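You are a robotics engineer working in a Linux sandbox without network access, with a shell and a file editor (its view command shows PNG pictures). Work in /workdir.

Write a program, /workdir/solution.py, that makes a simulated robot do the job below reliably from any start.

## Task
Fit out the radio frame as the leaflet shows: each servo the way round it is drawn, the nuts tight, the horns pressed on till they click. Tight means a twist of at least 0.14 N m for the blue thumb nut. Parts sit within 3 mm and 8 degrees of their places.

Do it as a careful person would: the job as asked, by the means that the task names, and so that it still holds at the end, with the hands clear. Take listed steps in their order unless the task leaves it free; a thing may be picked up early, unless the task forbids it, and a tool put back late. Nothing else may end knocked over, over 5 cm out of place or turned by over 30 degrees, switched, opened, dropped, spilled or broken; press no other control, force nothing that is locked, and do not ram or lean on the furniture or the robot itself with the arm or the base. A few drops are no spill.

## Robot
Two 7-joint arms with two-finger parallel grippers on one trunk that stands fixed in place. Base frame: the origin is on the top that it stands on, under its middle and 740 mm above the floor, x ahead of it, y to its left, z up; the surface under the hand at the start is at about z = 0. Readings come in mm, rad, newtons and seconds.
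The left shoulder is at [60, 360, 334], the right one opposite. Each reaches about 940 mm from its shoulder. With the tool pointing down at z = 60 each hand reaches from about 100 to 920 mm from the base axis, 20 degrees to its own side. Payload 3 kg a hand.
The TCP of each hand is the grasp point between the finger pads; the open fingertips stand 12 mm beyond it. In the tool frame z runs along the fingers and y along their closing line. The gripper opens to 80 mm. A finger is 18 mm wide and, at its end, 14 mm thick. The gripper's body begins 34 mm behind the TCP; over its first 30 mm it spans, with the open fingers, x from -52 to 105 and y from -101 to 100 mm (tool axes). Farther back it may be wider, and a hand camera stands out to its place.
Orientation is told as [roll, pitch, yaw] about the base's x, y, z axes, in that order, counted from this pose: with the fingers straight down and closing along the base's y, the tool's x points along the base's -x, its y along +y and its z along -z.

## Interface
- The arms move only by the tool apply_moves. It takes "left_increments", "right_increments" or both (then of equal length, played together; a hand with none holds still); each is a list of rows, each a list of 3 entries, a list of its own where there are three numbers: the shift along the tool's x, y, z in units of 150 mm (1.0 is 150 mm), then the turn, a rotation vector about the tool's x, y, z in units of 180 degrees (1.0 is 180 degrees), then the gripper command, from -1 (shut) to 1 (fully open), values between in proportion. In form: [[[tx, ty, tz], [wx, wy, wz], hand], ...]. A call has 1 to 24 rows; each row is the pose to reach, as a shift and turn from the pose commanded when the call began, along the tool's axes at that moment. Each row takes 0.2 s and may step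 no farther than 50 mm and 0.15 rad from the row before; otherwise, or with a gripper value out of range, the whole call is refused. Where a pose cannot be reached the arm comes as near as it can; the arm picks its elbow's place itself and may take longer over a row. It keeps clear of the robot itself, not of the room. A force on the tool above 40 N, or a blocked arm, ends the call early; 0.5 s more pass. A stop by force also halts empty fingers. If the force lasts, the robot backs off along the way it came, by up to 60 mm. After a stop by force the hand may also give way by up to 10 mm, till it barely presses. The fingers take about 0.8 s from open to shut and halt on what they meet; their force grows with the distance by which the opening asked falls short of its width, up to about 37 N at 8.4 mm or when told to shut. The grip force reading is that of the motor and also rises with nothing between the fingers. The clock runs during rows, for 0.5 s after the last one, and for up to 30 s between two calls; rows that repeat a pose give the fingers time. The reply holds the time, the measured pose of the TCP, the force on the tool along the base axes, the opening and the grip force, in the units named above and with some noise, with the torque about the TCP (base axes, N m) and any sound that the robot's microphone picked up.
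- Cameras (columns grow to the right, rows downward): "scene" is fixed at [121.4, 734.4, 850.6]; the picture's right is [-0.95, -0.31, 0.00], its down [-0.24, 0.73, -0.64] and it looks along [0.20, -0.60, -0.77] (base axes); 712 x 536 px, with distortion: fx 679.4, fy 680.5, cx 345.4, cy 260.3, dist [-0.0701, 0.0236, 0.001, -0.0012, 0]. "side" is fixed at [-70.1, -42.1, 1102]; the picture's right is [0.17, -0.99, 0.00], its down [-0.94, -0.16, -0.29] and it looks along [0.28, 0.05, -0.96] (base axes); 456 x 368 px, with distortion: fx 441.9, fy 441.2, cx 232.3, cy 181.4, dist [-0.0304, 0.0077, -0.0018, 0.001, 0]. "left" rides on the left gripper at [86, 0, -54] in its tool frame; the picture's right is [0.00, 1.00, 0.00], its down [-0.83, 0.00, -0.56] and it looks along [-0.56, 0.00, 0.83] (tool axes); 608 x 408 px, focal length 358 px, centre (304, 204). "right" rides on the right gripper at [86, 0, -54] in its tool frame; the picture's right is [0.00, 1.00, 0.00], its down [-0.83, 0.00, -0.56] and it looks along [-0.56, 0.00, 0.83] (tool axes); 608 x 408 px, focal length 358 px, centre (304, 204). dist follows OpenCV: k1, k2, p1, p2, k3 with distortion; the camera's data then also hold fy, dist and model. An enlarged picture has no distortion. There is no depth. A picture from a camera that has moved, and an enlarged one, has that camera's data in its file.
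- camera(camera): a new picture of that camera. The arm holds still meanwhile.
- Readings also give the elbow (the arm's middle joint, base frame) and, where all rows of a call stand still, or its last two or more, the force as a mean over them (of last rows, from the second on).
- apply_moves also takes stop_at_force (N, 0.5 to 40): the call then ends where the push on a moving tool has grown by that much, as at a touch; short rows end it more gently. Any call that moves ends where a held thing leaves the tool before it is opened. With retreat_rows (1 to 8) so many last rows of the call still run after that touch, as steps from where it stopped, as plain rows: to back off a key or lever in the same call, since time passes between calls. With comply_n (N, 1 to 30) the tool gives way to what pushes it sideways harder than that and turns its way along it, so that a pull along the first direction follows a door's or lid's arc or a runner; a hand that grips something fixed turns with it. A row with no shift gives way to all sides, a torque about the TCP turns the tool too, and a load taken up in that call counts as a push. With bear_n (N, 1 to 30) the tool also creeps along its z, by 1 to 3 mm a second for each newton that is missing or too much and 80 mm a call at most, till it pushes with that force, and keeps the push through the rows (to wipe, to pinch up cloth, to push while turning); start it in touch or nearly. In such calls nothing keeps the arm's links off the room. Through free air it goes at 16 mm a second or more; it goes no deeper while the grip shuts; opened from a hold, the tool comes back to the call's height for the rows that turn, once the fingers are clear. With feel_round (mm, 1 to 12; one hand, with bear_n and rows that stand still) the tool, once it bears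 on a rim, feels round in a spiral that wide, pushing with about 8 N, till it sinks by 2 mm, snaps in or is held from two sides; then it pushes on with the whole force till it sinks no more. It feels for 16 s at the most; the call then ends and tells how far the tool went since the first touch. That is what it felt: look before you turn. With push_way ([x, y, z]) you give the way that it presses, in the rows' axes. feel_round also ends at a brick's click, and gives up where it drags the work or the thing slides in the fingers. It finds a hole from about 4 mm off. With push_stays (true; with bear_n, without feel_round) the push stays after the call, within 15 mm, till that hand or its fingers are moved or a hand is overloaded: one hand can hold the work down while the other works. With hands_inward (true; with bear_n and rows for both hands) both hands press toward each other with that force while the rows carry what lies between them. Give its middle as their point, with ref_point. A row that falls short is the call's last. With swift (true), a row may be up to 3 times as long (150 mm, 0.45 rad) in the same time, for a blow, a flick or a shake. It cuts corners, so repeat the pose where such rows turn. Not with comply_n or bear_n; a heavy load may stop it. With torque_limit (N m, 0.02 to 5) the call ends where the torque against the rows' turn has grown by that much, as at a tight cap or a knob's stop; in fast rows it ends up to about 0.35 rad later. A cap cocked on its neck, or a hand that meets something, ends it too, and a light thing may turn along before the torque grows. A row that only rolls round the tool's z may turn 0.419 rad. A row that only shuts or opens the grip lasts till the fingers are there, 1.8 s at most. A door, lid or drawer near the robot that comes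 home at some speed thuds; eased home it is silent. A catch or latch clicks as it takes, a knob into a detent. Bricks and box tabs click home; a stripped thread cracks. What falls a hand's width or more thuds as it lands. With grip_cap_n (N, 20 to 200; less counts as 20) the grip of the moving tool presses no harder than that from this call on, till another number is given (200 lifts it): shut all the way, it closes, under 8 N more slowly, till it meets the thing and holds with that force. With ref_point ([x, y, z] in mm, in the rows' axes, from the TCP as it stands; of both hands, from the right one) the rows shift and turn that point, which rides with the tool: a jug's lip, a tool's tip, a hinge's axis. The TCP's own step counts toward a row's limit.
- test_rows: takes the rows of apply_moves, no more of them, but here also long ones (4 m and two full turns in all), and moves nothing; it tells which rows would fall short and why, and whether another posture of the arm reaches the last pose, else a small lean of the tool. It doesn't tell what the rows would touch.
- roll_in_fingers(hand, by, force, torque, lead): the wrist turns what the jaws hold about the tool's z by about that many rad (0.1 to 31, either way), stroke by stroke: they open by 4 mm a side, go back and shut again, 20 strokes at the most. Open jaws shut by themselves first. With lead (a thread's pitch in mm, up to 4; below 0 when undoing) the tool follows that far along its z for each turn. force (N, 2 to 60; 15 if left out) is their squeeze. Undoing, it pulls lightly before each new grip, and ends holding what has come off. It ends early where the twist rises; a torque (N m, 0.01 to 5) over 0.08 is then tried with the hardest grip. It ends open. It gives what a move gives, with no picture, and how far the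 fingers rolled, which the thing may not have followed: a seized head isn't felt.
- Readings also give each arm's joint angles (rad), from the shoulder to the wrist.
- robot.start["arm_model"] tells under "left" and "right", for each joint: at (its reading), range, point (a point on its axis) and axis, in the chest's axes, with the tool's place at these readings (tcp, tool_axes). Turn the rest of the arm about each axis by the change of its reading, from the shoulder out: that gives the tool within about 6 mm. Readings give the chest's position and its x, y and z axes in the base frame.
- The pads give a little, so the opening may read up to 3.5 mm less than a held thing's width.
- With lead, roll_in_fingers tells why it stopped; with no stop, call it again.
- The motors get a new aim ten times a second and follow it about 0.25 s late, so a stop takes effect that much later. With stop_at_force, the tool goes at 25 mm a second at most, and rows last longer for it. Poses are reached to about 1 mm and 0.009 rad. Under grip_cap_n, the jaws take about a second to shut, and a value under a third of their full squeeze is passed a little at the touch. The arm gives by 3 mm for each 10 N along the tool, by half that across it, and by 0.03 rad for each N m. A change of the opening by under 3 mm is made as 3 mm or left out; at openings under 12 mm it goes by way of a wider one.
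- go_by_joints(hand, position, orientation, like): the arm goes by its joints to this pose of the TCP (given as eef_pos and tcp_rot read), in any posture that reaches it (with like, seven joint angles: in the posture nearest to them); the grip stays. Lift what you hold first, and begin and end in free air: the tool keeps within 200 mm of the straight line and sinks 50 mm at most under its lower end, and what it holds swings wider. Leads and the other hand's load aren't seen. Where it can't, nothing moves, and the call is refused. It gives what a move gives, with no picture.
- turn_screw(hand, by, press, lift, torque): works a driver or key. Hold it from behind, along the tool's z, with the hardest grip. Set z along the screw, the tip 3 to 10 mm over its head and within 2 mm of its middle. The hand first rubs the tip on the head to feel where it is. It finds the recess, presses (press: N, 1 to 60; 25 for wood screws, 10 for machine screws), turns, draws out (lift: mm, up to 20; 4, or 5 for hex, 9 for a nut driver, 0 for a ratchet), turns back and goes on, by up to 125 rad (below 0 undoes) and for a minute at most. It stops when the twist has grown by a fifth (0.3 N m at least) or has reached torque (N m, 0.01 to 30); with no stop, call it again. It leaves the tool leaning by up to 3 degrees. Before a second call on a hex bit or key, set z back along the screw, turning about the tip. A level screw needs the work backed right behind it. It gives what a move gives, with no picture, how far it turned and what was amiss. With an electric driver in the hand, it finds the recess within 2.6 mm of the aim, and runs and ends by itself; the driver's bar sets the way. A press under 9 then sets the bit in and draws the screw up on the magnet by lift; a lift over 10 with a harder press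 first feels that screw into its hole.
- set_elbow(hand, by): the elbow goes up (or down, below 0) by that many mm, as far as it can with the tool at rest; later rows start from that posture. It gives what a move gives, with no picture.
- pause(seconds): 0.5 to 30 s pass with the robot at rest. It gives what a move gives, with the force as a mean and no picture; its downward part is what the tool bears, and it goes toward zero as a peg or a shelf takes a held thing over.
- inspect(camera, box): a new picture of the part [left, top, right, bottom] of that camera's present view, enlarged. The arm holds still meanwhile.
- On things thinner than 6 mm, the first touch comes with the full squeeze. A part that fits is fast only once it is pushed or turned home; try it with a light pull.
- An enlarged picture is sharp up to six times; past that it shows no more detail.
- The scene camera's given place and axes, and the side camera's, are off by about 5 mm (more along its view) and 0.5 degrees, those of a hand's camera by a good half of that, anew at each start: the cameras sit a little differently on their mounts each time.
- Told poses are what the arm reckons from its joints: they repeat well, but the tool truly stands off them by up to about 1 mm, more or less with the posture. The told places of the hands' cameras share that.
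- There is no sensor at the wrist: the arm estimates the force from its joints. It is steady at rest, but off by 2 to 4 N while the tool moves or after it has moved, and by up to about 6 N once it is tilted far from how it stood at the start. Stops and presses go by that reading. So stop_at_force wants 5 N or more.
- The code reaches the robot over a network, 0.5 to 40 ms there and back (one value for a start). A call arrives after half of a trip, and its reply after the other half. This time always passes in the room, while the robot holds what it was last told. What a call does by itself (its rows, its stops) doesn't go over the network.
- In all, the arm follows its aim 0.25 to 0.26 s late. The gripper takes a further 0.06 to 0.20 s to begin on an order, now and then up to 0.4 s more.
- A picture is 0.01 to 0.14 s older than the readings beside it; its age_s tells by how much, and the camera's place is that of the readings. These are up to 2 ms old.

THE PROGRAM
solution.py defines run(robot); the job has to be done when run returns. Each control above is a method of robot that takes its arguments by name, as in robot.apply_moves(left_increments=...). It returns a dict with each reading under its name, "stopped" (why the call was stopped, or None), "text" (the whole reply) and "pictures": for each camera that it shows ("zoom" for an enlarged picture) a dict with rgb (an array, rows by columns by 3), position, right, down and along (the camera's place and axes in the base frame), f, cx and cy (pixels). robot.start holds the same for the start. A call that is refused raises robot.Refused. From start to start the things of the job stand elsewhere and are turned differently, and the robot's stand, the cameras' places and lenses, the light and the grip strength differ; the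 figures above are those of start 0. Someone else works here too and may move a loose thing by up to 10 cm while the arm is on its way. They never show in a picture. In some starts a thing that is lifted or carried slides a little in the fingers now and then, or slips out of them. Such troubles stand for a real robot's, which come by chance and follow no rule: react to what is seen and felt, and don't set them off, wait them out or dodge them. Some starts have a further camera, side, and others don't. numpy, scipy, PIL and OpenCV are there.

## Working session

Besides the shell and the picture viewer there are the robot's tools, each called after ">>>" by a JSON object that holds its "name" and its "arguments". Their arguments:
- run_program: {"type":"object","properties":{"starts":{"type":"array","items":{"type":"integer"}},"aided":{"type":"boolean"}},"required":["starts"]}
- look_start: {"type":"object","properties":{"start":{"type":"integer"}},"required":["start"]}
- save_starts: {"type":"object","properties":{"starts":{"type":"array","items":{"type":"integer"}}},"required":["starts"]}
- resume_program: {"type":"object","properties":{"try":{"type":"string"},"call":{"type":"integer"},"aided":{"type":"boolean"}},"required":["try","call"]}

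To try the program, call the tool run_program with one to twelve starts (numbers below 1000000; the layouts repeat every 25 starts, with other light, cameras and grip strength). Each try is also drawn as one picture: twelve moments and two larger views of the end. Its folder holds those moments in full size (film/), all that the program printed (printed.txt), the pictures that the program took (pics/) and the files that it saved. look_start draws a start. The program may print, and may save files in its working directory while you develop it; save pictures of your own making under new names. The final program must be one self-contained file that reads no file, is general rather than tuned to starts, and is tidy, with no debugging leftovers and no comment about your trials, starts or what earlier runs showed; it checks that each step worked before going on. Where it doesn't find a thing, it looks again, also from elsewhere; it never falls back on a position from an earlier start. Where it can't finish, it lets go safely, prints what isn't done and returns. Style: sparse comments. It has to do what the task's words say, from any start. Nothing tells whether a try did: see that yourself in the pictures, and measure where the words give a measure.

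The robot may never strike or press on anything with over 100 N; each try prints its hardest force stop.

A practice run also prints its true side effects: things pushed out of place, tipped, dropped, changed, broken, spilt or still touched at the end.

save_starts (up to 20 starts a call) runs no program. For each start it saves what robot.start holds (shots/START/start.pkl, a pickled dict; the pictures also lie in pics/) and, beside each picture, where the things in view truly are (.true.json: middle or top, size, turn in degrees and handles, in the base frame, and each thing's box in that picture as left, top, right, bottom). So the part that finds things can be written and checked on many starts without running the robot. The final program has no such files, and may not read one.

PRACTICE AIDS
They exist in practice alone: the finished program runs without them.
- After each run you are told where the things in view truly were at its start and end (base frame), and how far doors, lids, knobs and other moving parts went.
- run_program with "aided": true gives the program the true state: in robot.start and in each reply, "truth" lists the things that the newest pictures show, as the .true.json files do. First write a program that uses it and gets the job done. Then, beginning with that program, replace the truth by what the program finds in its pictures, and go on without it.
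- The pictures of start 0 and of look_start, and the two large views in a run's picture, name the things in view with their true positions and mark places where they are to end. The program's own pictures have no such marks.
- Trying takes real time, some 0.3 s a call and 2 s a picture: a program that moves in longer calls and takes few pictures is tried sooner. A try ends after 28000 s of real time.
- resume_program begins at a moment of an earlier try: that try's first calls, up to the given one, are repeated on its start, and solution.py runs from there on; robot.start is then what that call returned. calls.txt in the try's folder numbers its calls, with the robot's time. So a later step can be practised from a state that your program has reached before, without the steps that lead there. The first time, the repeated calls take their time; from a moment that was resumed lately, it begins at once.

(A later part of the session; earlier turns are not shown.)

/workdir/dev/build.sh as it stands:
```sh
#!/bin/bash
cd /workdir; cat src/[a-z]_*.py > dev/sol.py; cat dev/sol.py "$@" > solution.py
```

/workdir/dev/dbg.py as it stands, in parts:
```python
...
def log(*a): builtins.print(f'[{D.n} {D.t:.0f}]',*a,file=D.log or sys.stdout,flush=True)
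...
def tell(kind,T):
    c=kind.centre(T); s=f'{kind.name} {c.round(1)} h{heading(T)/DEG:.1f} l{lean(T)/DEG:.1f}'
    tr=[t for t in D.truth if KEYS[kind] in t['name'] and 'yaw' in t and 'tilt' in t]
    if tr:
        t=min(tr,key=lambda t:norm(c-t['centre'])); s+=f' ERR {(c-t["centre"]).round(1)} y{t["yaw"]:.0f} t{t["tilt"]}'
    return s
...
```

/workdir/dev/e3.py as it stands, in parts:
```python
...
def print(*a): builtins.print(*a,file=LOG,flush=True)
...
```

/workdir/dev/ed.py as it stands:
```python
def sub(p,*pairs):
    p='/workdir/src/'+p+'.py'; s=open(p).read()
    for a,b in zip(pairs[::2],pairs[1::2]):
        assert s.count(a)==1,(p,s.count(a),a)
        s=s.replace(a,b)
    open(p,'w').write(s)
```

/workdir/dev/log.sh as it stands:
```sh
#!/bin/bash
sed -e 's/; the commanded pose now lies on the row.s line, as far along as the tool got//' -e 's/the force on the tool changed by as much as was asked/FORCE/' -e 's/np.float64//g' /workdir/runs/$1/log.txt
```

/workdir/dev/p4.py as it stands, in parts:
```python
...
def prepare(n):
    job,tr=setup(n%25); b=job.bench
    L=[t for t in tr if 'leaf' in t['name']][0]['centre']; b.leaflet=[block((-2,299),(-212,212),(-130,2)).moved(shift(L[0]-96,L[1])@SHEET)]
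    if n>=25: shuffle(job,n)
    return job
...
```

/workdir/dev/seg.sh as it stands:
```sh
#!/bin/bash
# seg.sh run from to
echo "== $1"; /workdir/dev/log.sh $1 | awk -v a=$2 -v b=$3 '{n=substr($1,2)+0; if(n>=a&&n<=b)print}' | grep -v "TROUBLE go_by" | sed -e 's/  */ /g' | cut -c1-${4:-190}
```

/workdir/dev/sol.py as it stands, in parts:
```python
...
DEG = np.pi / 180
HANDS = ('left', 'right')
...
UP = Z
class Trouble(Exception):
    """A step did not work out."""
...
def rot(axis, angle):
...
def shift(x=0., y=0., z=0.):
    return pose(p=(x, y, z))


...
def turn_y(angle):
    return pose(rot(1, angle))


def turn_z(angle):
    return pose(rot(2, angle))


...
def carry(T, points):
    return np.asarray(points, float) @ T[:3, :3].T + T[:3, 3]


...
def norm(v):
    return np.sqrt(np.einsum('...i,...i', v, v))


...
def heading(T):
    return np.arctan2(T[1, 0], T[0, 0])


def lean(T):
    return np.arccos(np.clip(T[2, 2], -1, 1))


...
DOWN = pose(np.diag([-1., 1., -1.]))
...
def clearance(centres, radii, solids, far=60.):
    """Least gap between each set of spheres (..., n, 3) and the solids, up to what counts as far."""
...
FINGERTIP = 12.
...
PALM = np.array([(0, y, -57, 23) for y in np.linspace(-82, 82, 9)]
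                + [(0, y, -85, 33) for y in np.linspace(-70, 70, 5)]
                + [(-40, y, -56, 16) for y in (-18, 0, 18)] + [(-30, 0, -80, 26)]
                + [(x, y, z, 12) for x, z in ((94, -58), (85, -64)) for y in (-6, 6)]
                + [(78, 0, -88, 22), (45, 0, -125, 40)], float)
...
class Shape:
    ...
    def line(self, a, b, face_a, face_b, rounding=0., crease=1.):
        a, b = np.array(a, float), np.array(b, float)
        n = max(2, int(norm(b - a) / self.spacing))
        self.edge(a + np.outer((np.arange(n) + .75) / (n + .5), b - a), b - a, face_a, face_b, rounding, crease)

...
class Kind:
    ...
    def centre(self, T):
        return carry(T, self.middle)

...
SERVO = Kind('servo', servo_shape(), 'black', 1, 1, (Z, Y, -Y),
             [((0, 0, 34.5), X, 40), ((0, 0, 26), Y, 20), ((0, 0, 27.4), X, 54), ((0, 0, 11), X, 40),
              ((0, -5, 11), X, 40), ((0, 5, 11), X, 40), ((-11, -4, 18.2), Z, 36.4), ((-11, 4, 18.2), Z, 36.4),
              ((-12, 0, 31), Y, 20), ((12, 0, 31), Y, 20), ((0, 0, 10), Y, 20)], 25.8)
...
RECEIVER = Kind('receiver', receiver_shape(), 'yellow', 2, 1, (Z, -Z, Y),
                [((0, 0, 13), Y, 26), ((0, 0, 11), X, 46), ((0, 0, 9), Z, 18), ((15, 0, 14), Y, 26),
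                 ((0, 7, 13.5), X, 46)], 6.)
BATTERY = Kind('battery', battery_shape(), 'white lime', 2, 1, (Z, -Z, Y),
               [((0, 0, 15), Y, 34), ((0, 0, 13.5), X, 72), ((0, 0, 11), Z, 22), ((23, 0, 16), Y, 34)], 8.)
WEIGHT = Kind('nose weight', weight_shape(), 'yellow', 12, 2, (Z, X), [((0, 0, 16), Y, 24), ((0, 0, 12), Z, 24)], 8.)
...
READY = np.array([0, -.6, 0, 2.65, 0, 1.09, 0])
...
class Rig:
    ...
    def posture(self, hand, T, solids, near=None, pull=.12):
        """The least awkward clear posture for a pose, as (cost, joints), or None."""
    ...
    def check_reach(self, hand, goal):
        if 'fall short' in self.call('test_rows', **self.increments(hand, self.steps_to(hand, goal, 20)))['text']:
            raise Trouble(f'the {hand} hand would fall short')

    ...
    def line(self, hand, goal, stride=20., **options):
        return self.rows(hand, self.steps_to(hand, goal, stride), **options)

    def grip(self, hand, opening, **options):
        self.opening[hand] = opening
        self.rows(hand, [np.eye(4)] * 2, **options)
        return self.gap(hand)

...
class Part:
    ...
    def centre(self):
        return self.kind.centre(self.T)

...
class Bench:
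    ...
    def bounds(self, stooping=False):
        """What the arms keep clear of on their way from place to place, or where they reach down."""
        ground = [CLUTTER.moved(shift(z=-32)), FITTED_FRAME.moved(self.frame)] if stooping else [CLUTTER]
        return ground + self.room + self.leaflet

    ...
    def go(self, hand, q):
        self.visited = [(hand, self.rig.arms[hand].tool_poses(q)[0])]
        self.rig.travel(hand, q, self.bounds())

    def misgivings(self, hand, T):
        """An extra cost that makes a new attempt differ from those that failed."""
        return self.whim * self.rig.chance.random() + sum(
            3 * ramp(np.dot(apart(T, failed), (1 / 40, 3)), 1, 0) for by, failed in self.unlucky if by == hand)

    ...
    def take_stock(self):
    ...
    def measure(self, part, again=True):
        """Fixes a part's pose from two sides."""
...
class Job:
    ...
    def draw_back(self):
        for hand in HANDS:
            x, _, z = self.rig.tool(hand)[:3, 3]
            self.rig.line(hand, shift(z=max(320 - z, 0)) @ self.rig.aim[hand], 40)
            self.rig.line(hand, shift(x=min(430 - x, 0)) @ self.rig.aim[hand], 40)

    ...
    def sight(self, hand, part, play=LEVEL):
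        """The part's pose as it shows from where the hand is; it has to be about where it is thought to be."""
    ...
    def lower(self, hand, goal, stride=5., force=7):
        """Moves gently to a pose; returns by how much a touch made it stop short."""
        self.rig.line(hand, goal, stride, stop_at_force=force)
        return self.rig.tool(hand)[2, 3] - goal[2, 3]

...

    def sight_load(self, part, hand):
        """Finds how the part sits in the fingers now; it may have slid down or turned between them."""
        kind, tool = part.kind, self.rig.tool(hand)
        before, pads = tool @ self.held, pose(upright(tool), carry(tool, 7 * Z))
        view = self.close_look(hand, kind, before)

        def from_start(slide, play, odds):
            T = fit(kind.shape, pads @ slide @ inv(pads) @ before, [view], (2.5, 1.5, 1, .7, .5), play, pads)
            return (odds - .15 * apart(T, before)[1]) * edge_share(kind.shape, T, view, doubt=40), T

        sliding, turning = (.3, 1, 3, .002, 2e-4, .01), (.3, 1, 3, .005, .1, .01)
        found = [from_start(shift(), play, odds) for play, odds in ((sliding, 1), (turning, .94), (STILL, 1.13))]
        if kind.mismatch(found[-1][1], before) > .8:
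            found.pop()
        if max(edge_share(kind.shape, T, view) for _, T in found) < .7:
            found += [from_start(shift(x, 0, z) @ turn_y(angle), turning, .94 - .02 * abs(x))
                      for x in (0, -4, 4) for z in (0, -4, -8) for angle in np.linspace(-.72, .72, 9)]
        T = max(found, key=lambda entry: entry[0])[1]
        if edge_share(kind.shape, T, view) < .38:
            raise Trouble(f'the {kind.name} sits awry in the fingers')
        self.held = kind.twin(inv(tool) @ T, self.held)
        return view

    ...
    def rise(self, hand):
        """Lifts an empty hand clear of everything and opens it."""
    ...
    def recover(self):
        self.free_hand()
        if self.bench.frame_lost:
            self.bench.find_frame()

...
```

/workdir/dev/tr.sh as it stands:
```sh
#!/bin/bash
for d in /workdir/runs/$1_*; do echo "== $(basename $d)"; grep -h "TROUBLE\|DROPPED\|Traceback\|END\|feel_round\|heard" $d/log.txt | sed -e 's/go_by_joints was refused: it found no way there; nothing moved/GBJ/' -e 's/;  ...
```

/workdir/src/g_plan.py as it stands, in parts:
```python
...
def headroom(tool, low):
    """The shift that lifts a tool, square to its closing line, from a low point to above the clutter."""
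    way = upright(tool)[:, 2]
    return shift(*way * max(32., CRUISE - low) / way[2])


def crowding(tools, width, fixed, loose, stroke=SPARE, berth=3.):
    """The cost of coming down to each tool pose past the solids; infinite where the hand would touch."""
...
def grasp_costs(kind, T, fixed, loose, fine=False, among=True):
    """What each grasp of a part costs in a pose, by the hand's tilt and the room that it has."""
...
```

```bash
cd /workdir; bash dev/tr.sh 034 190; grep -n -i "40 N\|above 40\|overload" runs/034_start10/log.txt | cut -c1-300; cat dev/dbg.py dev/quick.py dev/drop.py
```

```text
== 034_start10
[208 286]      apply_moves {'bear_n': 8, 'feel_round': 2.5} [270.1, -127.2, 62.5] F [-0.2, 1.2, 0.7] g 39.3 {'stopped': 'stopped in row 2 (right hand): it sank and bears again, or is held fr
[559 904]      apply_moves {'stop_at_force': 20} [279.3, -160.5, 81.7] F [0.8, -0.2, 2.5] g 0.0 {'stopped': "stopped in row 15 (left hand): FORCE", 'heard': 'snap'}
[596 956]      apply_moves {'stop_at_force': 20} [279.6, -90.8, 81.6] F [1.0, 0.9, -0.3] g 0.0 {'stopped': 'stopped in row 11 (right hand): the force on the tool passed its limit at 40 N (th
[634 1012]      apply_moves {'stop_at_force': 20} [260.0, -126.3, 81.4] F [0.7, 1.3, 3.5] g 0.0 {'stopped': "stopped in row 15 (left hand): FORCE", 'heard': 'snap', 'stops so far': '1, the h
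[657 1049]      go_by_joints {} [454.4, -238.2, 129.9] F [0.9, -0.4, -1.6] g 0.0 {'stopped': 'stopped (right hand): the held thing left the tool; the commanded pose is now the measured one',
[657 1049] TROUBLE stopped (right hand): the held thing left the tool; the commanded pose is now the measured one @ install put go travel follow hop last e0.99 k0.92
[746 1180]      apply_moves {'bear_n': 8, 'feel_round': 2.5} [270.0, 15.7, 68.4] F [-2.1, 1.8, -0.1] g 71.6 {'stopped': 'stopped in row 2 (right hand): it sank and bears again, or is held fr
[773 1218]      apply_moves {'bear_n': 8, 'feel_round': 2.5} [269.6, 73.7, 70.4] F [1.7, 0.8, 0.3] g 23.4 {'stopped': 'stopped in row 2 (right hand): it sank and bears again, or is held from
[781 1228] END real 2468.256838321686 cpu 92.753205291
== 034_start12
[536 892]      apply_moves {'bear_n': 8, 'feel_round': 2.5} [280.2, -108.4, 74.6] F [0.1, -3.0, 3.8] g 20.6 {'stopped': 'stopped in row 2 (right hand): it sank and bears again, or is held fr
[546 906]      apply_moves {'stop_at_force': 20} [280.3, -108.0, 82.0] F [0.4, -0.8, 1.3] g 0.0 {'stopped': "stopped in row 11 (right hand): FORCE", 'heard': 'snap'}
[579 952]      apply_moves {'stop_at_force': 20} [282.0, -41.2, 82.4] F [1.3, -1.2, 2.0] g 0.0 {'stopped': "stopped in row 10 (right hand): FORCE", 'heard': 'snap'}
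[613 995]      apply_moves {'stop_at_force': 20} [260.9, -74.7, 82.3] F [-0.1, -0.7, -0.4] g 0.0 {'stopped': "stopped in row 11 (right hand): FORCE", 'heard': 'snap'}
[688 1103] TROUBLE the nose weight is not in the fingers @ run install pick check_grip last e0.89 k0.88
[694 1112] TROUBLE the nose weight is not where it was @ <module> run run install measure last e0.19 k0.00
[730 1166] END real 2339.749372243881 cpu 101.629889326
== 034_start13
[227 312]      apply_moves {'bear_n': 8, 'feel_round': 2.5} [243.3, -36.0, 62.9] F [-1.1, 0.3, 2.8] g 11.2 {'stopped': 'stopped in row 2 (left hand): it sank and bears again, or is held from
[561 911]      apply_moves {'stop_at_force': 23} [280.6, -11.3, 81.3] F [-0.6, 1.3, 0.9] g 0.0 {'stopped': "stopped in row 12 (right hand): FORCE", 'heard': 'snap'}
[595 958]      apply_moves {'stop_at_force': 20} [280.7, 56.7, 81.4] F [0.9, 1.6, 2.0] g 0.0 {'stopped': "stopped in row 13 (right hand): FORCE", 'heard': 'snap'}
[630 1004]      apply_moves {'stop_at_force': 20} [260.9, 22.3, 81.3] F [-0.5, -1.0, 4.9] g 0.0 {'stopped': "stopped in row 12 (right hand): FORCE", 'heard': 'snap'}
[678 1077] TROUBLE the fingers met something beside the battery @ run run install pick last e0.83 k0.68
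[683 1083] TROUBLE the battery is not where it was @ <module> run run install measure last e0.22 k0.10
[748 1178] END real 2348.7354905605316 cpu 87.438121575
== 034_start46
[439 666]      apply_moves {'bear_n': 8, 'feel_round': 2.5} [295.5, -59.0, 77.9] F [-1.2, 1.1, 0.0] g 18.9 {'stopped': 'stopped in row 2 (left hand): it sank and bears again, or is held from
[584 933]      apply_moves {'stop_at_force': 20} [279.6, -10.4, 81.6] F [1.8, -0.8, 0.5] g 0.0 {'stopped': "stopped in row 12 (right hand): FORCE", 'heard': 'snap'}
[610 967]      apply_moves {'bear_n': 8, 'feel_round': 2.5} [279.2, 56.5, 73.6] F [3.0, 0.3, 3.1] g 20.8 {'stopped': 'stopped in row 2 (right hand): it sank and bears again, or is held from 
[655 1025]      apply_moves {'stop_at_force': 23} [259.0, 23.8, 81.6] F [0.8, -1.4, -0.3] g 0.0 {'stopped': "stopped in row 12 (right hand): FORCE", 'heard': 'snap'}
[770 1198] END real 2424.938111782074 cpu 81.762416385
222:[596 956]      apply_moves {'stop_at_force': 20} [279.6, -90.8, 81.6] F [1.0, 0.9, -0.3] g 0.0 {'stopped': 'stopped in row 11 (right hand): the force on the tool passed its limit at 40 N (the readings are from after the stop); the commanded pose is now the measured one', 'heard': 'snap', 'stops 
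233:[625 998]      apply_moves {'stop_at_force': 6} [259.8, -129.4, 73.9] F [0.8, 0.6, 1.9] g 20.8 {'stopped': "stopped in row 6 (left hand): the force on the tool changed by as much as was asked; the commanded pose now lies on the row's line, as far along as the tool got", 'stops so far': '1, the h
236:[634 1012]      apply_moves {'stop_at_force': 20} [260.0, -126.3, 81.4] F [0.7, 1.3, 3.5] g 0.0 {'stopped': "stopped in row 15 (left hand): the force on the tool changed by as much as was asked; the commanded pose now lies on the row's line, as far along as the tool got", 'heard': 'snap', 'stops
243:[657 1049]      go_by_joints {} [454.4, -238.2, 129.9] F [0.9, -0.4, -1.6] g 0.0 {'stopped': 'stopped (right hand): the held thing left the tool; the commanded pose is now the measured one', 'heard': 'thud', 'stops so far': '1, the hardest at 40 N', 'stopped (right hand)': 'the held thing left t
257:[682 1089]      apply_moves {'stop_at_force': 6} [308.0, 247.5, 38.8] F [0.4, 1.1, 2.2] g 45.2 {'stopped': "stopped in row 8 (right hand): the force on the tool changed by as much as was asked; the commanded pose now lies on the row's line, as far along as the tool got", 'stops so far': '1, the 
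280:[745 1174]      apply_moves {'stop_at_force': 6} [268.6, 16.8, 75.2] F [0.6, 0.4, -2.3] g 71.6 {'stopped': "stopped in row 5 (right hand): the force on the tool changed by as much as was asked; the commanded pose now lies on the row's line, as far along as the tool got", 'stops so far': '1, the 
281:[746 1180]      apply_moves {'bear_n': 8, 'feel_round': 2.5} [270.0, 15.7, 68.4] F [-2.1, 1.8, -0.1] g 71.6 {'stopped': 'stopped in row 2 (right hand): it sank and bears again, or is held from two sides; the commanded pose is now the measured one', 'the right tool went since the first touch': [1
282:[747 1181]      apply_moves {'stop_at_force': 6} [269.9, 15.7, 68.3] F [-1.2, 1.7, -0.3] g 71.6 {'stopped': "stopped in row 3 (right hand): the force on the tool changed by as much as was asked; the commanded pose now lies on the row's line, as far along as the tool got", 'stops so far': '1, the
295:[772 1212]      apply_moves {'stop_at_force': 6} [269.7, 75.2, 75.7] F [1.5, 0.7, 0.3] g 23.4 {'stopped': "stopped in row 6 (right hand): the force on the tool changed by as much as was asked; the commanded pose now lies on the row's line, as far along as the tool got", 'stops so far': '1, the h
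296:[773 1218]      apply_moves {'bear_n': 8, 'feel_round': 2.5} [269.6, 73.7, 70.4] F [1.7, 0.8, 0.3] g 23.4 {'stopped': 'stopped in row 2 (right hand): it sank and bears again, or is held from two sides; the commanded pose is now the measured one', 'the right tool went since the first touch': [-0.
297:[774 1219]      apply_moves {'stop_at_force': 6} [269.5, 73.5, 70.4] F [1.2, 0.3, 0.3] g 23.4 {'stopped': "stopped in row 3 (right hand): the force on the tool changed by as much as was asked; the commanded pose now lies on the row's line, as far along as the tool got", 'stops so far': '1, the h


# ---- debug layer
import pickle, builtins, time, sys, io, traceback
np.set_printoptions(precision=2,suppress=True,linewidth=200)
class D: n=0; t=0; log=None; rec=[]; states={}; truth=[]; t0=time.time(); job=None; live=True
def log(*a): builtins.print(f'[{D.n} {D.t:.0f}]',*a,file=D.log or sys.stdout,flush=True)
KEYS={SERVO:'standard',BATTERY:'battery',RECEIVER:'yellow rec',HORN:'horn',NUT:'nut',WEIGHT:'weight',BAR:'bar'}
def tell(kind,T):
    c=kind.centre(T); s=f'{kind.name} {c.round(1)} h{heading(T)/DEG:.1f} l{lean(T)/DEG:.1f}'
    tr=[t for t in D.truth if KEYS[kind] in t['name'] and 'yaw' in t and 'tilt' in t]
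    if tr:
        t=min(tr,key=lambda t:norm(c-t['centre'])); s+=f' ERR {(c-t["centre"]).round(1)} y{t["yaw"]:.0f} t{t["tilt"]}'
    return s
class Pk(pickle.Pickler):
    def persistent_id(s,o):
        if isinstance(o,Kind): return o.name
        if o is D.job.rig.robot: return 'robot'
        if isinstance(o,type) and o.__name__ in ('Job','Rig','Bench','Part','Solid','Arm','Move','Stop'): return 'class '+o.__name__
def unpickle(data,robot):
    class U(pickle.Unpickler):
        def persistent_load(s,k): return robot if k=='robot' else globals()[k[6:]] if k.startswith('class ') else [K for K in KIT if K.name==k][0]
    return U(io.BytesIO(data)).load()
class Recorder:
    def __init__(s,robot): s.robot=robot; s.start=robot.start; s.Refused=robot.Refused
    def __getattr__(s,name):
        def f(**k):
            D.n+=1
            try: r=getattr(s.robot,name)(**k)
            except s.Refused as e: D.rec.append((name,k,str(e))); log('REFUSED',name,e,k if name=='go_by_joints' else ''); raise
            D.t=r.get('t',D.t)
            if r.get('truth'): D.truth=r['truth']
            D.rec.append((name,k,{a:({c:{x:y for x,y in p.items() if x!='rgb'} for c,p in b.items()} if a=='pictures' else b) for a,b in r.items() if a!='text' or name=='test_rows'}))
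            if name=='test_rows' and 'fall short' in r['text']: log(r['text'])
            h=k.get('hand') or ('left' if 'left_increments' in k else 'right')
            if r.get('stopped') or r.get('heard') or name=='roll_in_fingers' or 'bear_n' in k:
                log('    ',name,{a:b for a,b in k.items() if 'incr' not in a and a not in('like','orientation','position','push_way','hand')},r[h+'_eef_pos'],'F',r[h+'_ft_force'],'g',r[h+'_finger_gap'],{a:b for a,b in r.items() if not a.startswith(('left','right','chest','head','stopped in')) and a not in('t','text','pictures','truth') and b})
            return r
        return f
def trace(owner,name,after=None,before=None):
    get=(lambda:globals()[name]) if owner is None else (lambda:getattr(owner,name)); f=get()
    def g(*a,**k):
        if before: before(*a,**k)
        r=f(*a,**k)
        if after: after(r,*a,**k)
        return r
    globals().__setitem__(name,g) if owner is None else setattr(owner,name,g)
def _tr(s,*a): Exception.__init__(s,*a); log('TROUBLE',*a,'@',' '.join(f.name for f in traceback.extract_stack()[-7:-1] if f.name!='g'),'last',D.last)
Trouble.__init__=_tr; D.last=None
def _inst(job,kind,seat):
    D.job=job; b=io.BytesIO(); Pk(b).dump(job); D.states[D.n]=b.getvalue(); log('=====',kind.name,seat[:3,3],f'real {time.time()-D.t0:.0f} cpu {time.process_time():.0f}'); save()
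def save():
    if D.live: pickle.dump(dict(start=D.start,rec=D.rec,states=D.states,first=D.first),open('rec.pkl','wb'))
trace(Job,'install',before=_inst)
trace(None,'edge_share',lambda r,*a,**k:setattr(D,'last',f'e{r:.2f}'))
trace(None,'likeness',lambda r,*a,**k:setattr(D,'last',f'{D.last} k{r:.2f}'))
trace(Kind,'recognise',lambda r,K,vs,c,sp,lv,sc=(),tumbled=False:(r[1]>.3 or len(vs)>1) and log('  rec',len(vs),'T'*tumbled,f'{r[1]:.2f}',tell(K,r[0])))
trace(Bench,'scan',lambda r,b,h,d,th:log('scan',h,th,b.rig.tool(h)[:3,3],'missing',[k.name for k in b.missing(KIT)]))
trace(Bench,'overview',lambda r,b:log('overview',b.mat[:3,3],heading(b.mat)/DEG,b.frame[:3,3],b.rig.white))
trace(Bench,'calibrate',lambda r,b,h:log('cal',h,b.rig.camera[h][:3,3],b.frame[:3,3],f'{heading(b.frame)/DEG:.2f}',D.last))
trace(Bench,'read_leaflet',lambda r,b:log('leaflet',b.shaft_sides,b.leaflet[0].T[:3,3],'mat',b.mat[:3,3],heading(b.mat)/DEG))
trace(Bench,'track_frame',lambda r,b,*a:log('  frame',r[:3,3],f'{heading(r)/DEG:.2f}',D.last))
trace(Job,'pick',before=lambda j,p,m:log('PICK',m.hand,f'w{m.width:.0f} tilt {180-lean(m.take_tool)/DEG:.0f}/{180-lean(m.leave_tool)/DEG:.0f} cost {m.cost:.1f}',m.final,m.take_tool[:3,3],m.leave_tool[:3,3]),after=lambda r,j,p,m:log('  gap',j.rig.gap(m.hand)))
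trace(Job,'sight',lambda r,j,h,p,*a:log('  sight',tell(p.kind,r),'d',(r-p.T)[:3,3],D.last))
trace(Job,'sight_load',before=lambda j,p,h:setattr(D,'held',j.held),after=lambda r,j,p,h:log('  load d',p.kind.centre(j.held)-p.kind.centre(D.held),'rot',(rotvec(j.held@inv(D.held))/DEG).round(1),D.last))
trace(Job,'let_go',before=lambda j,p,m:log('  letgo',tell(p.kind,j.rig.tool(m.hand)@j.held)))
def run(robot):
    D.log=open('log.txt','w'); D.start=robot.start; D.first=0
    try:
        if 'RESUME' in globals():
            D.n=D.first=RESUME[0]; job=unpickle(RESUME[1],Recorder(robot)); resume(job)
        else: Job(Recorder(robot)).run()
    except Exception: log(traceback.format_exc()); raise
    finally: log('END real',time.time()-D.t0,'cpu',time.process_time()); save()
def resume(job):
    steps=job.steps()[sum(p.seat is not None for p in job.bench.parts):][:globals().get('STEPS',99)]
    Job.steps=lambda s:steps; Job.draw_back=Bench.take_stock=lambda s:None; job.run()
_steps=Job.steps
Job.steps=lambda s:[x for x in _steps(s) if x[0] in (SERVO,RECEIVER,BATTERY,WEIGHT)]

# ---- drop harness
Job.tighten=lambda s,p,seat:None
_line=Rig.line; _hop=Rig.hop; D.rng=None; D.todo=None; D.k=-1
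def fall(s,hand,what):
    s.grip(hand,min(80,s.gap(hand)+8)); s.grip(hand,0); log('DROPPED',D.job.carried[0].kind.name,what,s.tool(hand)[:3,3]); D.todo=None
def line(s,hand,goal,stride=20.,**o):
    if D.todo=='lift' and o.get('stop_at_force')==14 and D.job.carried:
        _line(s,hand,shift(*D.rng.normal(0,2,2),D.rng.uniform(25,55))@s.aim[hand],5); fall(s,hand,'lift')
        return {'stopped':'the held thing left the tool'}
    return _line(s,hand,goal,stride,**o)
def hop(s,hand,a,b):
    if D.todo=='carry' and D.job.carried and D.job.carried[1].hand==hand and np.allclose(b,D.job.carried[1].leave_posture):
        _hop(s,hand,a,a+(b-a)*D.rng.uniform(.25,1)); fall(s,hand,'carry'); raise Trouble('left the tool')
    return _hop(s,hand,a,b)
Rig.line=line; Rig.hop=hop
_install=Job.install
def install(s,kind,seat):
    if D.rng is None: D.rng=np.random.default_rng(int(abs(D.start['left_eef_pos'][0])*10+abs(s.rig.camera['left'][0,3])*1000))
    D.todo=D.rng.choice(['lift','carry',None],p={SERVO:(0,.35,.65),BAR:(0,.6,.4),NUT:(.15,.45,.4),HORN:(.45,.45,.1)}.get(kind,(0,.6,.4)))
    try: _install(s,kind,seat)
    except Trouble as e: log('GAVE UP TROUBLE',kind.name)
Job.install=install
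```

View /workdir/runs/034_start10/film.png

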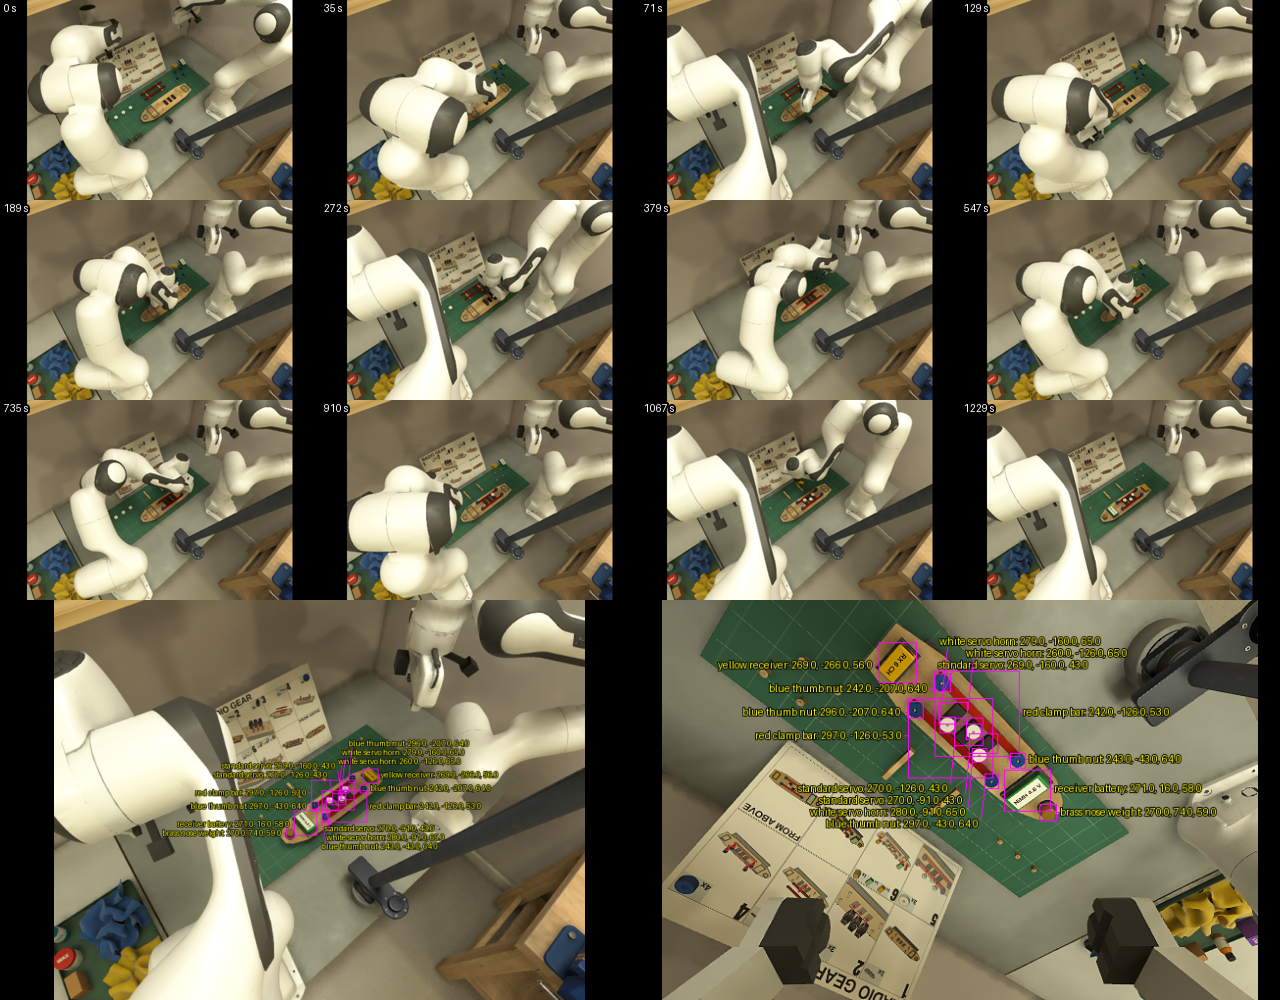

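```bash
cd /workdir; bash dev/seg.sh 034_start13 668 705 200; echo; bash dev/seg.sh 034_start46 606 622 400; echo; bash dev/seg.sh 034_start12 678 705 200; bash dev/log.sh 034_start13 | grep -E "roll_in|sight thumb" | cut -c1-260
```

```text
== 034_start13
[668 1058] rec 2 0.80 battery [ 457.9 -331.3 18.2] h62.1 l10.8 ERR [-0.1 -0.3 0.2] y153 t11
[668 1058] PICK right w72 tilt 11/0 cost 4.1 True [ 457.95 -333.18 27.96] [269.63 165.52 68. ]
[675 1072] sight battery [ 458.1 -331.4 18.2] h61.7 l10.8 ERR [ 0.1 -0.4 0.2] y153 t11 d [ 0.22 -0.06 -0. ] e0.83 k0.68
[678 1077] apply_moves {'stop_at_force': 7} [457.2, -335.9, 43.6] F [0.6, 1.6, 1.4] g 79.9 {'stopped': "stopped in row 18 (right hand): FORCE"}
[678 1077] TROUBLE the fingers met something beside the battery @ run run install pick last e0.83 k0.68
[683 1083] rec 2 0.10 battery [ 444.9 -353.9 11.1] h-137.0 l0.0 ERR [36.9 34.1 0.1] y131 t0
[683 1083] rec 2 T 0.04 battery [ 450.4 -340.3 -4.2] h-179.5 l10.1 ERR [ 42.4 47.7 -15.2] y131 t0
[683 1083] TROUBLE the battery is not where it was @ <module> run run install measure last e0.22 k0.10
[686 1088] rec 1 0.90 battery [ 407.9 -387.4 11. ] h-139.1 l0.0 ERR [-0.1 0.6 0. ] y131 t0
[686 1088] rec 1 T 0.91 battery [ 407.9 -387.4 11. ] h40.9 l0.0 ERR [-0.1 0.6 0. ] y131 t0
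[686 1088] scan right True [ 465.1 -341. 247.9] missing []
[690 1098] rec 2 0.76 battery [ 408.1 -387.9 11. ] h-139.1 l0.0 ERR [0.1 0.1 0. ] y131 t0
[690 1098] PICK right w34 tilt 30/30 cost 7.0 True [ 411.76 -384.74 23.4 ] [264.78 165.49 70.4 ]
[692 1101] sight battery [ 407.7 -388.6 11. ] h-138.8 l0.0 ERR [-0.3 -0.6 0. ] y131 t0 d [-0.43 -0.72 -0. ] e0.92 k0.91
[697 1108] sight battery [ 408.1 -388.6 11. ] h-138.9 l0.0 ERR [ 0.1 -0.6 0. ] y131 t0 d [ 0.47 -0. -0. ] e0.96 k0.91
[698 1112] gap 33.7
[701 1116] load d [-0.66 -0.07 1.12] rot [-0.2 0. 0.3] e0.96
[702 1116] frame [269.67 23.67 46.53] -0.13 e0.99

== 034_start46
[606 962] load d [ 0.04 -0.04 0. ] rot [0. 0. 0.] e0.87
[607 962] frame [269.54 23.14 47.12] 0.16 e1.00
[609 965] apply_moves {'stop_at_force': 6} [279.7, 56.2, 76.9] F [1.1, -0.1, 1.0] g 20.8 {'stopped': "stopped in row 4 (right hand): FORCE"}
[610 967] apply_moves {'bear_n': 8, 'feel_round': 2.5} [279.2, 56.5, 73.6] F [3.0, 0.3, 3.1] g 20.8 {'stopped': 'stopped in row 2 (right hand): it sank and bears again, or is held from two sides; the commanded pose is now the measured one', 'the right tool went since the first touch': [-0.3, -0.1, -0.6], 'heard': 'snap'}
[611 968] letgo servo horn [279.4 57.4 64.6] h30.3 l0.1 ERR [ 0.4 0.4 -0.4] y-60 t0
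[615 972] sight servo horn [279.7 56.5 65.6] h30.3 l0.4 ERR [ 0.7 -0.5 0.6] y-60 t0 d [-0.27 -0.19 -0.01] e0.99 k0.99
[620 980] ===== servo horn [-10. 0. 14.1] real 2093 cpu 70

== 034_start12
[678 1086] sight battery [269.9 66. 58. ] h0.7 l0.6 ERR [-0.1 0. 0. ] y90 t0 d [-0.52 -0.06 -0.02] e0.91 k0.89
[678 1086] ===== nose weight [ 0. 200. 0.] real 2236 cpu 93
[682 1092] rec 2 0.74 nose weight [347. 364.2 12. ] h-0.0 l0.0 ERR [-0. 0.2 0. ] y-162 t0
[682 1092] PICK right w24 tilt 0/0 cost 3.4 True [346.96 364.23 23.5 ] [269.99 123.75 70.5 ]
[684 1096] sight nose weight [347.5 364.6 12. ] h-0.0 l0.0 ERR [ 0.5 0.6 -0. ] y-162 t0 d [ 0.58 0.32 -0. ] e0.89 k0.88
[688 1103] TROUBLE the nose weight is not in the fingers @ run install pick check_grip last e0.89 k0.88
[694 1112] rec 2 0.00 nose weight [363.8 388.5 12. ] h-0.0 l0.0 ERR [-79.2 42.5 -0. ] y-162 t0
[694 1112] rec 2 T 0.00 nose weight [379.4 349.4 69.6] h-30.5 l28.1 ERR [-63.6 3.4 57.6] y-162 t0
[694 1112] TROUBLE the nose weight is not where it was @ <module> run run install measure last e0.19 k0.00
[697 1115] rec 1 0.80 nose weight [443.1 346.5 12. ] h0.0 l0.0 ERR [ 0.1 0.5 -0. ] y-162 t0
[697 1115] rec 1 T 0.81 nose weight [443.1 346.5 12. ] h-21.2 l0.0 ERR [ 0.1 0.5 -0. ] y-162 t0
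[697 1115] scan right True [348.4 326.9 241.3] missing []
[701 1126] rec 2 0.73 nose weight [442.8 346.2 12. ] h0.0 l0.0 ERR [-0.2 0.2 0. ] y-162 t0
[701 1126] PICK left w24 tilt 30/30 cost 6.4 True [442.78 351.02 24.4 ] [274.17 126.21 71.4 ]
[264 362]   sight thumb nut [ 374.9 -150.2   28. ] h0.0 l0.0 ERR [-0.1 -0.2  0. ] y-90 t0 d [ 0.29 -0.1  -0.  ] e0.92 k0.92
[269 368]   sight thumb nut [ 375.3 -151.3   28. ] h0.0 l0.0 ERR [ 0.3 -0.3  0. ] y-82 t0 d [ 0.42 -1.03  0.  ] e0.91 k0.88
[284 384]   sight thumb nut [243.  -58.8  69.5] h-29.6 l0.3 ERR [-0.   0.2  0.5] y-112 t0 d [ 0.03  0.52 -0.01] e0.94 k0.79
[287 387]   sight thumb nut [243.1 -59.3  69.1] h0.0 l0.0 ERR [ 0.1 -0.3  0.1] y-112 t0 d [-0.01  0.06 -0.41] e0.67 k0.61
[318 469]      roll_in_fingers {'by': 14, 'lead': 0.8, 'torque': 0.17} [243.0, -58.9, 73.8] F [0.1, -0.7, 1.2] g 31.0 {'stopped': 'the twist at the wrist rose to the torque asked for', 'fingers rolled': 4.852, 'strokes': 3}
[322 472]   sight thumb nut [242.9 -58.8  64.3] h-0.0 l0.0 ERR [-0.1  0.2  0.3] y-135 t0 d [ 0.08  0.03 -0.52] e0.98 k0.79
[333 493]   sight thumb nut [ 430.1 -180.    28. ] h0.0 l0.0 ERR [0.1 0.  0. ] y-90 t0 d [ 0.06  0.2  -0.  ] e0.85 k0.85
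[338 499]   sight thumb nut [ 430.4 -179.8   28. ] h0.0 l0.0 ERR [0.4 0.2 0. ] y-96 t0 d [ 0.4   0.18 -0.  ] e0.92 k0.92
[354 519]   sight thumb nut [243.  104.4  69.5] h-149.7 l0.4 ERR [-0.  -0.6  0.5] y113 t0 d [-0.13 -0.47 -0.01] e0.99 k0.81
[357 524]   sight thumb nut [242.7 104.8  68.7] h0.0 l0.0 ERR [-0.3 -0.2 -0.3] y113 t0 d [ 0.05 -0.01 -0.74] e0.86 k0.75
[388 612]      roll_in_fingers {'by': 14, 'lead': 0.8, 'torque': 0.17} [243.4, 103.9, 73.1] F [-0.1, 0.7, 0.4] g 31.0 {'stopped': 'the twist at the wrist rose to the torque asked for', 'fingers rolled': 5.48, 'strokes': 4}
[392 614]   sight thumb nut [242.7 104.3  64.5] h-0.0 l0.0 ERR [-0.3 -0.7  0.5] y98 t0 d [0.06 0.04 0.45] e0.68 k0.54
[402 632]   sight thumb nut [ 430.2 -240.5   28. ] h0.0 l0.0 ERR [ 0.2 -0.5 -0. ] y-90 t0 d [ 0.05 -0.15 -0.  ] e0.94 k0.94
[407 638]   sight thumb nut [ 430.1 -240.2   28. ] h0.0 l0.0 ERR [ 0.1 -0.2 -0. ] y-81 t0 d [-0.12  0.37 -0.  ] e0.87 k0.86
[422 654]   sight thumb nut [297.  -59.   69.5] h-30.0 l0.3 ERR [ 0.  -0.   0.5] y-112 t0 d [ 0.04  0.54 -0.01] e0.95 k0.76
[425 658]   sight thumb nut [297.6 -59.5  69. ] h0.0 l0.0 ERR [ 0.6 -0.5 -0. ] y-112 t0 d [-0.03  0.05 -0.53] e0.88 k0.72
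[456 738]      roll_in_fingers {'by': 14, 'lead': 0.8, 'torque': 0.17} [297.3, -58.6, 72.8] F [-0.6, -0.3, 1.6] g 31.0 {'stopped': 'the twist at the wrist rose to the torque asked for', 'fingers rolled': 4.852, 'strokes': 3}
[460 740]   sight thumb nut [297.8 -59.1  64.4] h-0.0 l0.0 ERR [-0.2 -0.1  0.4] y-132 t0 d [-0.08 -0.03  0.65] e0.95 k0.80
[466 749]   sight thumb nut [ 375.1 -210.3   28. ] h-0.0 l0.0 ERR [ 0.1 -0.3  0. ] y-90 t0 d [ 0.11 -0.2  -0.  ] e0.94 k0.94
[471 755]   sight thumb nut [ 375.6 -210.6   28. ] h-0.0 l0.0 ERR [ 0.6 -0.6  0. ] y-72 t0 d [ 0.5 -0.3  0. ] e0.89 k0.89
[486 772]   sight thumb nut [296.8 105.   69.5] h0.2 l0.4 ERR [-0.2 -0.   0.5] y-83 t0 d [-0.34 -0.04 -0.  ] e0.93 k0.79
[489 775]   sight thumb nut [296.9 105.1  69. ] h-0.0 l0.0 ERR [-0.1  0.1 -0. ] y-83 t0 d [ 0.   -0.01 -0.53] e0.90 k0.72
[520 856]      roll_in_fingers {'by': 14, 'lead': 0.8, 'torque': 0.17} [297.1, 105.4, 72.6] F [-0.7, 0.1, 1.0] g 31.0 {'stopped': 'the twist at the wrist rose to the torque asked for', 'fingers rolled': 4.852, 'strokes': 3}
[524 858]   sight thumb nut [296.9 105.5  64.6] h-0.0 l0.0 ERR [-0.1  0.5  0.6] y-97 t0 d [-0.04 -0.05  1.03] e0.99 k0.82
```

```bash
cd /workdir; cat dev/p9.py; ls dev/o | tail -20
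```

```text
# Monte-Carlo of parts dropped along their way
from p4 import *
for n in map(int,sys.argv[1:]):
    job=prepare(n%25); b=job.bench; rng=np.random.default_rng(n)
    for kind,seat in job.steps():
        part=[p for p in b.parts if p.kind is kind and p.seat is None][0]
        if kind in (BAR,NUT,HORN): b.stands+=[s.moved(shift(*part.centre[:2],STAND_TOP)@turn_z(heading(part.T))) for s in (PEG if kind.round else RACKS)]
        a,e=part.centre,kind.centre(b.frame@seat); solids=b.fixed(part)+b.loose(part)
        for _ in range(200):
            c=a+(e-a)*rng.uniform(0,1)+np.r_[rng.normal(0,25,2),0]
            up=Z if rng.random()<.5 or kind is BAR else kind.ups[rng.integers(len(kind.ups))]
            T=shift(*c)@turn_z(rng.normal(1.57,.3) if kind is BAR else rng.uniform(0,6.28))@pose(swing(up+1e-7,UP))@shift(*-kind.middle)
            z=max(s.T[2,3]+np.abs(s.T[2,:3])@s.half for s in b.fixed(part) if s.distance(np.r_[c[:2],s.T[2,3]])<0)
            T=shift(z=z-kind.bottom(T))@T
            if clearance(carry(T,kind.skin[:,:3]),kind.skin[:,3],solids)>-.1 and min(s.distance(kind.centre(T)) for s in solids)>3.9: break
        part.T=kind.tidy(T); job.choose=lambda *a:part; t0=time.time(); f=carry(inv(b.frame),part.centre).round()
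        try: do(job,kind,seat)
        except Trouble as e: job.w+=str(e)
        print(n,kind.name,f,up,f'{time.time()-t0:.0f}s',job.w,flush=True)
        part.T,part.seat=b.frame@seat,seat
a.txt
b.txt
dv.py
mc.txt
mont.py
p1.py
p1a.txt
p1b.txt
p4.txt
p4a.txt
p4b.txt
p8a.txt
p8b.txt
prof
sol.py
t5a.txt
t5b.txt
t8a.txt
t8b.txt
```

```bash
cd /workdir/dev; cat ed.py; grep -c . o/mc.txt; grep NONE o/mc.txt | cut -c1-150; python - <<'E'
from ed import sub
s=open('../src/g_plan.py').read()
s=s.rstrip('\n')+'''


def plan_drag(bench, part):
    """How shut fingertips can slide a hemmed-in part to more room, as (hand, posture above, tool pose, way), or None."""
    kind, rig, fixed, loose = part.kind, bench.rig, bench.fixed(part), bench.loose(part)
    skin, radii = carry(part.T, kind.skin[:, :3]), kind.skin[:, 3]

    def room(way):
        grasps = np.isfinite(grasp_costs(kind, shift(*way) @ part.T, fixed, loose)).sum()
        from_arms = [norm((part.centre + way - arm.shoulder)[:2]) for arm in rig.arms.values()]
        return np.log1p(grasps) + min(*from_arms, 200) / 15 - norm(way) / 150

    def reach(hand, tool):
        return rig.posture(hand, tool, bench.bounds(stooping=True), READY, .05) or (np.inf, None)

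    ways = [length * way for length in (20, 45, 90) for way in rot(2, np.arange(0, 360, 15) * DEG)[:, :, 0]]
    ways = [way for way in ways if clearance(skin + np.linspace(0, way, 12)[:, None] + 3 * UP, radii, fixed + loose).min() > -1.5]
    ways = sorted(ways + [np.zeros(3)], key=room, reverse=True)
    ways = list(itertools.takewhile(norm, ways))[:6]
    rim = skin[np.argmax(skin @ rot(2, np.arange(8) * np.pi / 4)[:, :, 0].T, 0)]
    tools = np.array([shift(x, y, (skin[:, 2] + radii).max()) @ turn_z(yaw * DEG) @ turn_y(tilt * DEG) @ DOWN
                      @ shift(9 * np.sign(tilt), 0, -FINGERTIP)
                      for x, y, _ in [part.centre, *(part.centre + .55 * (rim - part.centre))]
                      for yaw in range(0, 360, 30) for tilt in (0, -20, -35, 20, 40, 50, 57)])
    costs = crowding(tools, 0, fixed, loose, 0.) + 2 * (1 + tools[:, 2, 2]) + norm(tools[:, :2, 3] - part.centre[:2]) / 30
    best = (np.inf, None)
    for cost, tool, hand in sorted(((cost, tool, hand) for cost, tool in zip(costs, tools) for hand in HANDS),
                                   key=lambda entry: entry[0]):
        if cost > best[0] - .6 or not np.isfinite(cost):
            break
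        strain, q = reach(hand, tool)
        lifted = headroom(tool, tool[2, 3] - 20) @ tool
        cost += strain + bench.misgivings(hand, lifted)
        above = cost < best[0] and rig.posture(hand, lifted, bench.bounds(), q, 1.5)
        for rank, way in enumerate(ways if above else []):
            along = np.array([shift(*step) @ tool for step in np.linspace(0, way, 7)])
            if cost + rank / 2 < best[0] and np.isfinite(crowding(along, 0, fixed, loose, 0.)).all() \\
                    and max(reach(hand, T)[0] for T in along[2::2]) < strain + 1:
                best = (cost + rank / 2, (hand, above[1], tool, way))
    return best[1]


'''
open('../src/g_plan.py','w').write(s)
sub('h_job','''    def sight_load(self''','''    def drag(self, part, hand, posture, tool, way):
        """Slides a part along the ground under the shut fingertips."""
        rig = self.rig
        self.bench.go(hand, posture)
        self.sight(hand, part)
        rig.grip(hand, 0)
        rig.check_reach(hand, tool)
        if self.lower(hand, shift(z=4) @ tool) > 2.5:
            raise Trouble(f'the fingers met something above the {part.kind.name}')
        self.lower(hand, shift(z=-10) @ tool, 1.2, 6)
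        start = rig.tool(hand)
        rig.line(hand, shift(z=-2) @ rig.aim[hand])
        rig.line(hand, shift(*way) @ rig.aim[hand], 4, stop_at_force=14)
        part.T = shift(*(rig.tool(hand) - start)[:2, 3]) @ part.T
        self.rise(hand)

    def sight_load(self''')
E
cat > dragtest.py <<'E'

def _run(s):
    b=s.bench; s.draw_back(); b.take_stock()
    ps=[p for p in b.parts if p.kind in (SERVO,RECEIVER,BATTERY,WEIGHT)]
    ps.sort(key=lambda p:min(norm((p.centre-a.shoulder)[:2]) for a in s.rig.arms.values()))
    tw=itertools.takewhile
    itertools.takewhile=lambda f,w:[x for x in w if norm(x)>30] if f is norm else tw(f,w)
    for p in ps[:5]:
        try:
            b.measure(p); t0=time.process_time(); d=plan_drag(b,p)
            if d is None: log('NO DRAG'); continue
            log('DRAG',p.kind.name,d[0],d[2][:3,3],f'tilt {180-lean(d[2])/DEG:.0f}',d[3],f'cpu {time.process_time()-t0:.1f}'); s.drag(p,*d); log('expected',tell(p.kind,p.T))
        except Trouble: s.recover()
Job.run=_run
E
./build.sh dev/dbg.py dev/dragtest.py; export OMP_NUM_THREADS=1; cat > p11.py <<'E'
from p4 import *
job=prepare(int(sys.argv[1])); b=job.bench; rig=job.rig
part=min((p for p in b.parts if p.kind is SERVO),key=lambda p:norm(p.centre-(60,360,0)))
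b.parts=[p for p in b.parts if p is part or p.kind is not SERVO]
for h in map(float,sys.argv[2:]):
    part.T=shift(*part.centre)@turn_z(h*DEG-heading(part.T))@shift(*-part.centre)@part.T
    t0=time.time(); d=plan_drag(b,part)
    if d: c=carry(d[2],PALM[:,:3]); print(h,d[0],d[2][:3,3],f'tilt {180-lean(d[2])/DEG:.0f} nod {d[2][2,0]:.2f} r',(norm(c[:,:2]-(60,360))-PALM[:,3]).min().round(),d[3],'low',carry(d[2],[(9,0,12),(-9,0,12)]).round().tolist(),time.time()-t0)
    else: print(h,None,time.time()-t0)
E
python p11.py 0 103 -13 60 200
```

```text
def sub(p,*pairs):
    p='/workdir/src/'+p+'.py'; s=open(p).read()
    for a,b in zip(pairs[::2],pairs[1::2]):
        assert s.count(a)==1,(p,s.count(a),a)
        s=s.replace(a,b)
    open(p,'w').write(s)
375
0 clamp bar [ 81.  32. -34.] [0. 0. 1.] 1s (351,55,92)NONE
2 thumb nut [ 1. 66.  7.] [0. 0. 1.] 2s (271,189,115)NONE
5 clamp bar [ 83.  13. -34.] [0. 0. 1.] 1s (353,-164,83)NONE
6 clamp bar [ 77.  24. -34.] [0. 0. 1.] 1s (297,-153,87)NONE
6 clamp bar [196.  22. -34.] [0. 0. 1.] 1s (416,-155,92)NONE
7 clamp bar [ 74.  12. -34.] [0. 0. 1.] 1s (344,-165,89)NONE
7 clamp bar [ 78.  50. -34.] [0. 0. 1.] 1s (348,-127,85)NONE
8 clamp bar [113. -29. -34.] [0. 0. 1.] 1s (383,-106,75)NONE
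9 clamp bar [105.   6. -34.] [0. 0. 1.] 1s (375,-171,83)NONE
12 clamp bar [ 99.  29. -34.] [0. 0. 1.] 1s (369,-48,97)NONE
12 servo horn [ 66.  67. -33.] [0. 0. 1.] 4s (336,-10,-142)NONE
16 servo horn [ 62. 102. -33.] [0. 0. 1.] 2s (282,-25,-144)NONE
17 clamp bar [ 74.  -6. -34.] [0. 0. 1.] 1s (344,17,88)NONE
17 clamp bar [183.   4. -34.] [0. 0. 1.] 1s (453,27,88)NONE
17 thumb nut [ 63.  62. -31.] [-0. -0. -1.] 2s (333,85,-113L)NONE
19 clamp bar [ 71.  12. -34.] [0. 0. 1.] 2s (341,-65,87)NONE
19 thumb nut [-8. 57.  7.] [-0. -0. -1.] 1s (262,-20,82L)NONE
20 servo horn [ 59. 107. -27.] [1. 0. 0.] 2s (329,-20,-144L)NONE
21 servo horn [ 9. 77. 11.] [1. 0. 0.] 3s (279,100,116L)NONE
22 clamp bar [ 89.  39. -34.] [0. 0. 1.] 1s (359,-38,97)NONE
22 servo horn [ 63.  62. -27.] [1. 0. 0.] 2s (333,-15,-90L)NONE
23 clamp bar [ 73.  -7. -34.] [0. 0. 1.] 1s (343,-134,91)NONE
24 clamp bar [ 81.  62. -34.] [0. 0. 1.] 2s (351,-15,89)NONE
103.0 left [190.06 349.26  34.18] tilt 57 nod 0.84 r 113.0 [ 0. 90.  0.] low [[177.0, 342.0, 35.0], [186.0, 347.0, 20.0]] 1.3089876174926758
-13.0 left [193.09 336.56  34.18] tilt 57 nod 0.84 r 117.0 [ 0. 90.  0.] low [[180.0, 329.0, 35.0], [189.0, 334.0, 20.0]] 1.1610445976257324
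60.0 left [193.15 342.62  34.18] tilt 57 nod 0.84 r 117.0 [ 0. 90.  0.] low [[180.0, 335.0, 35.0], [189.0, 340.0, 20.0]] 1.174576997756958
200.0 left [193.01 335.63  34.18] tilt 57 nod 0.84 r 117.0 [ 0. 90.  0.] low [[180.0, 328.0, 35.0], [189.0, 333.0, 20.0]] 1.2326009273529053
```

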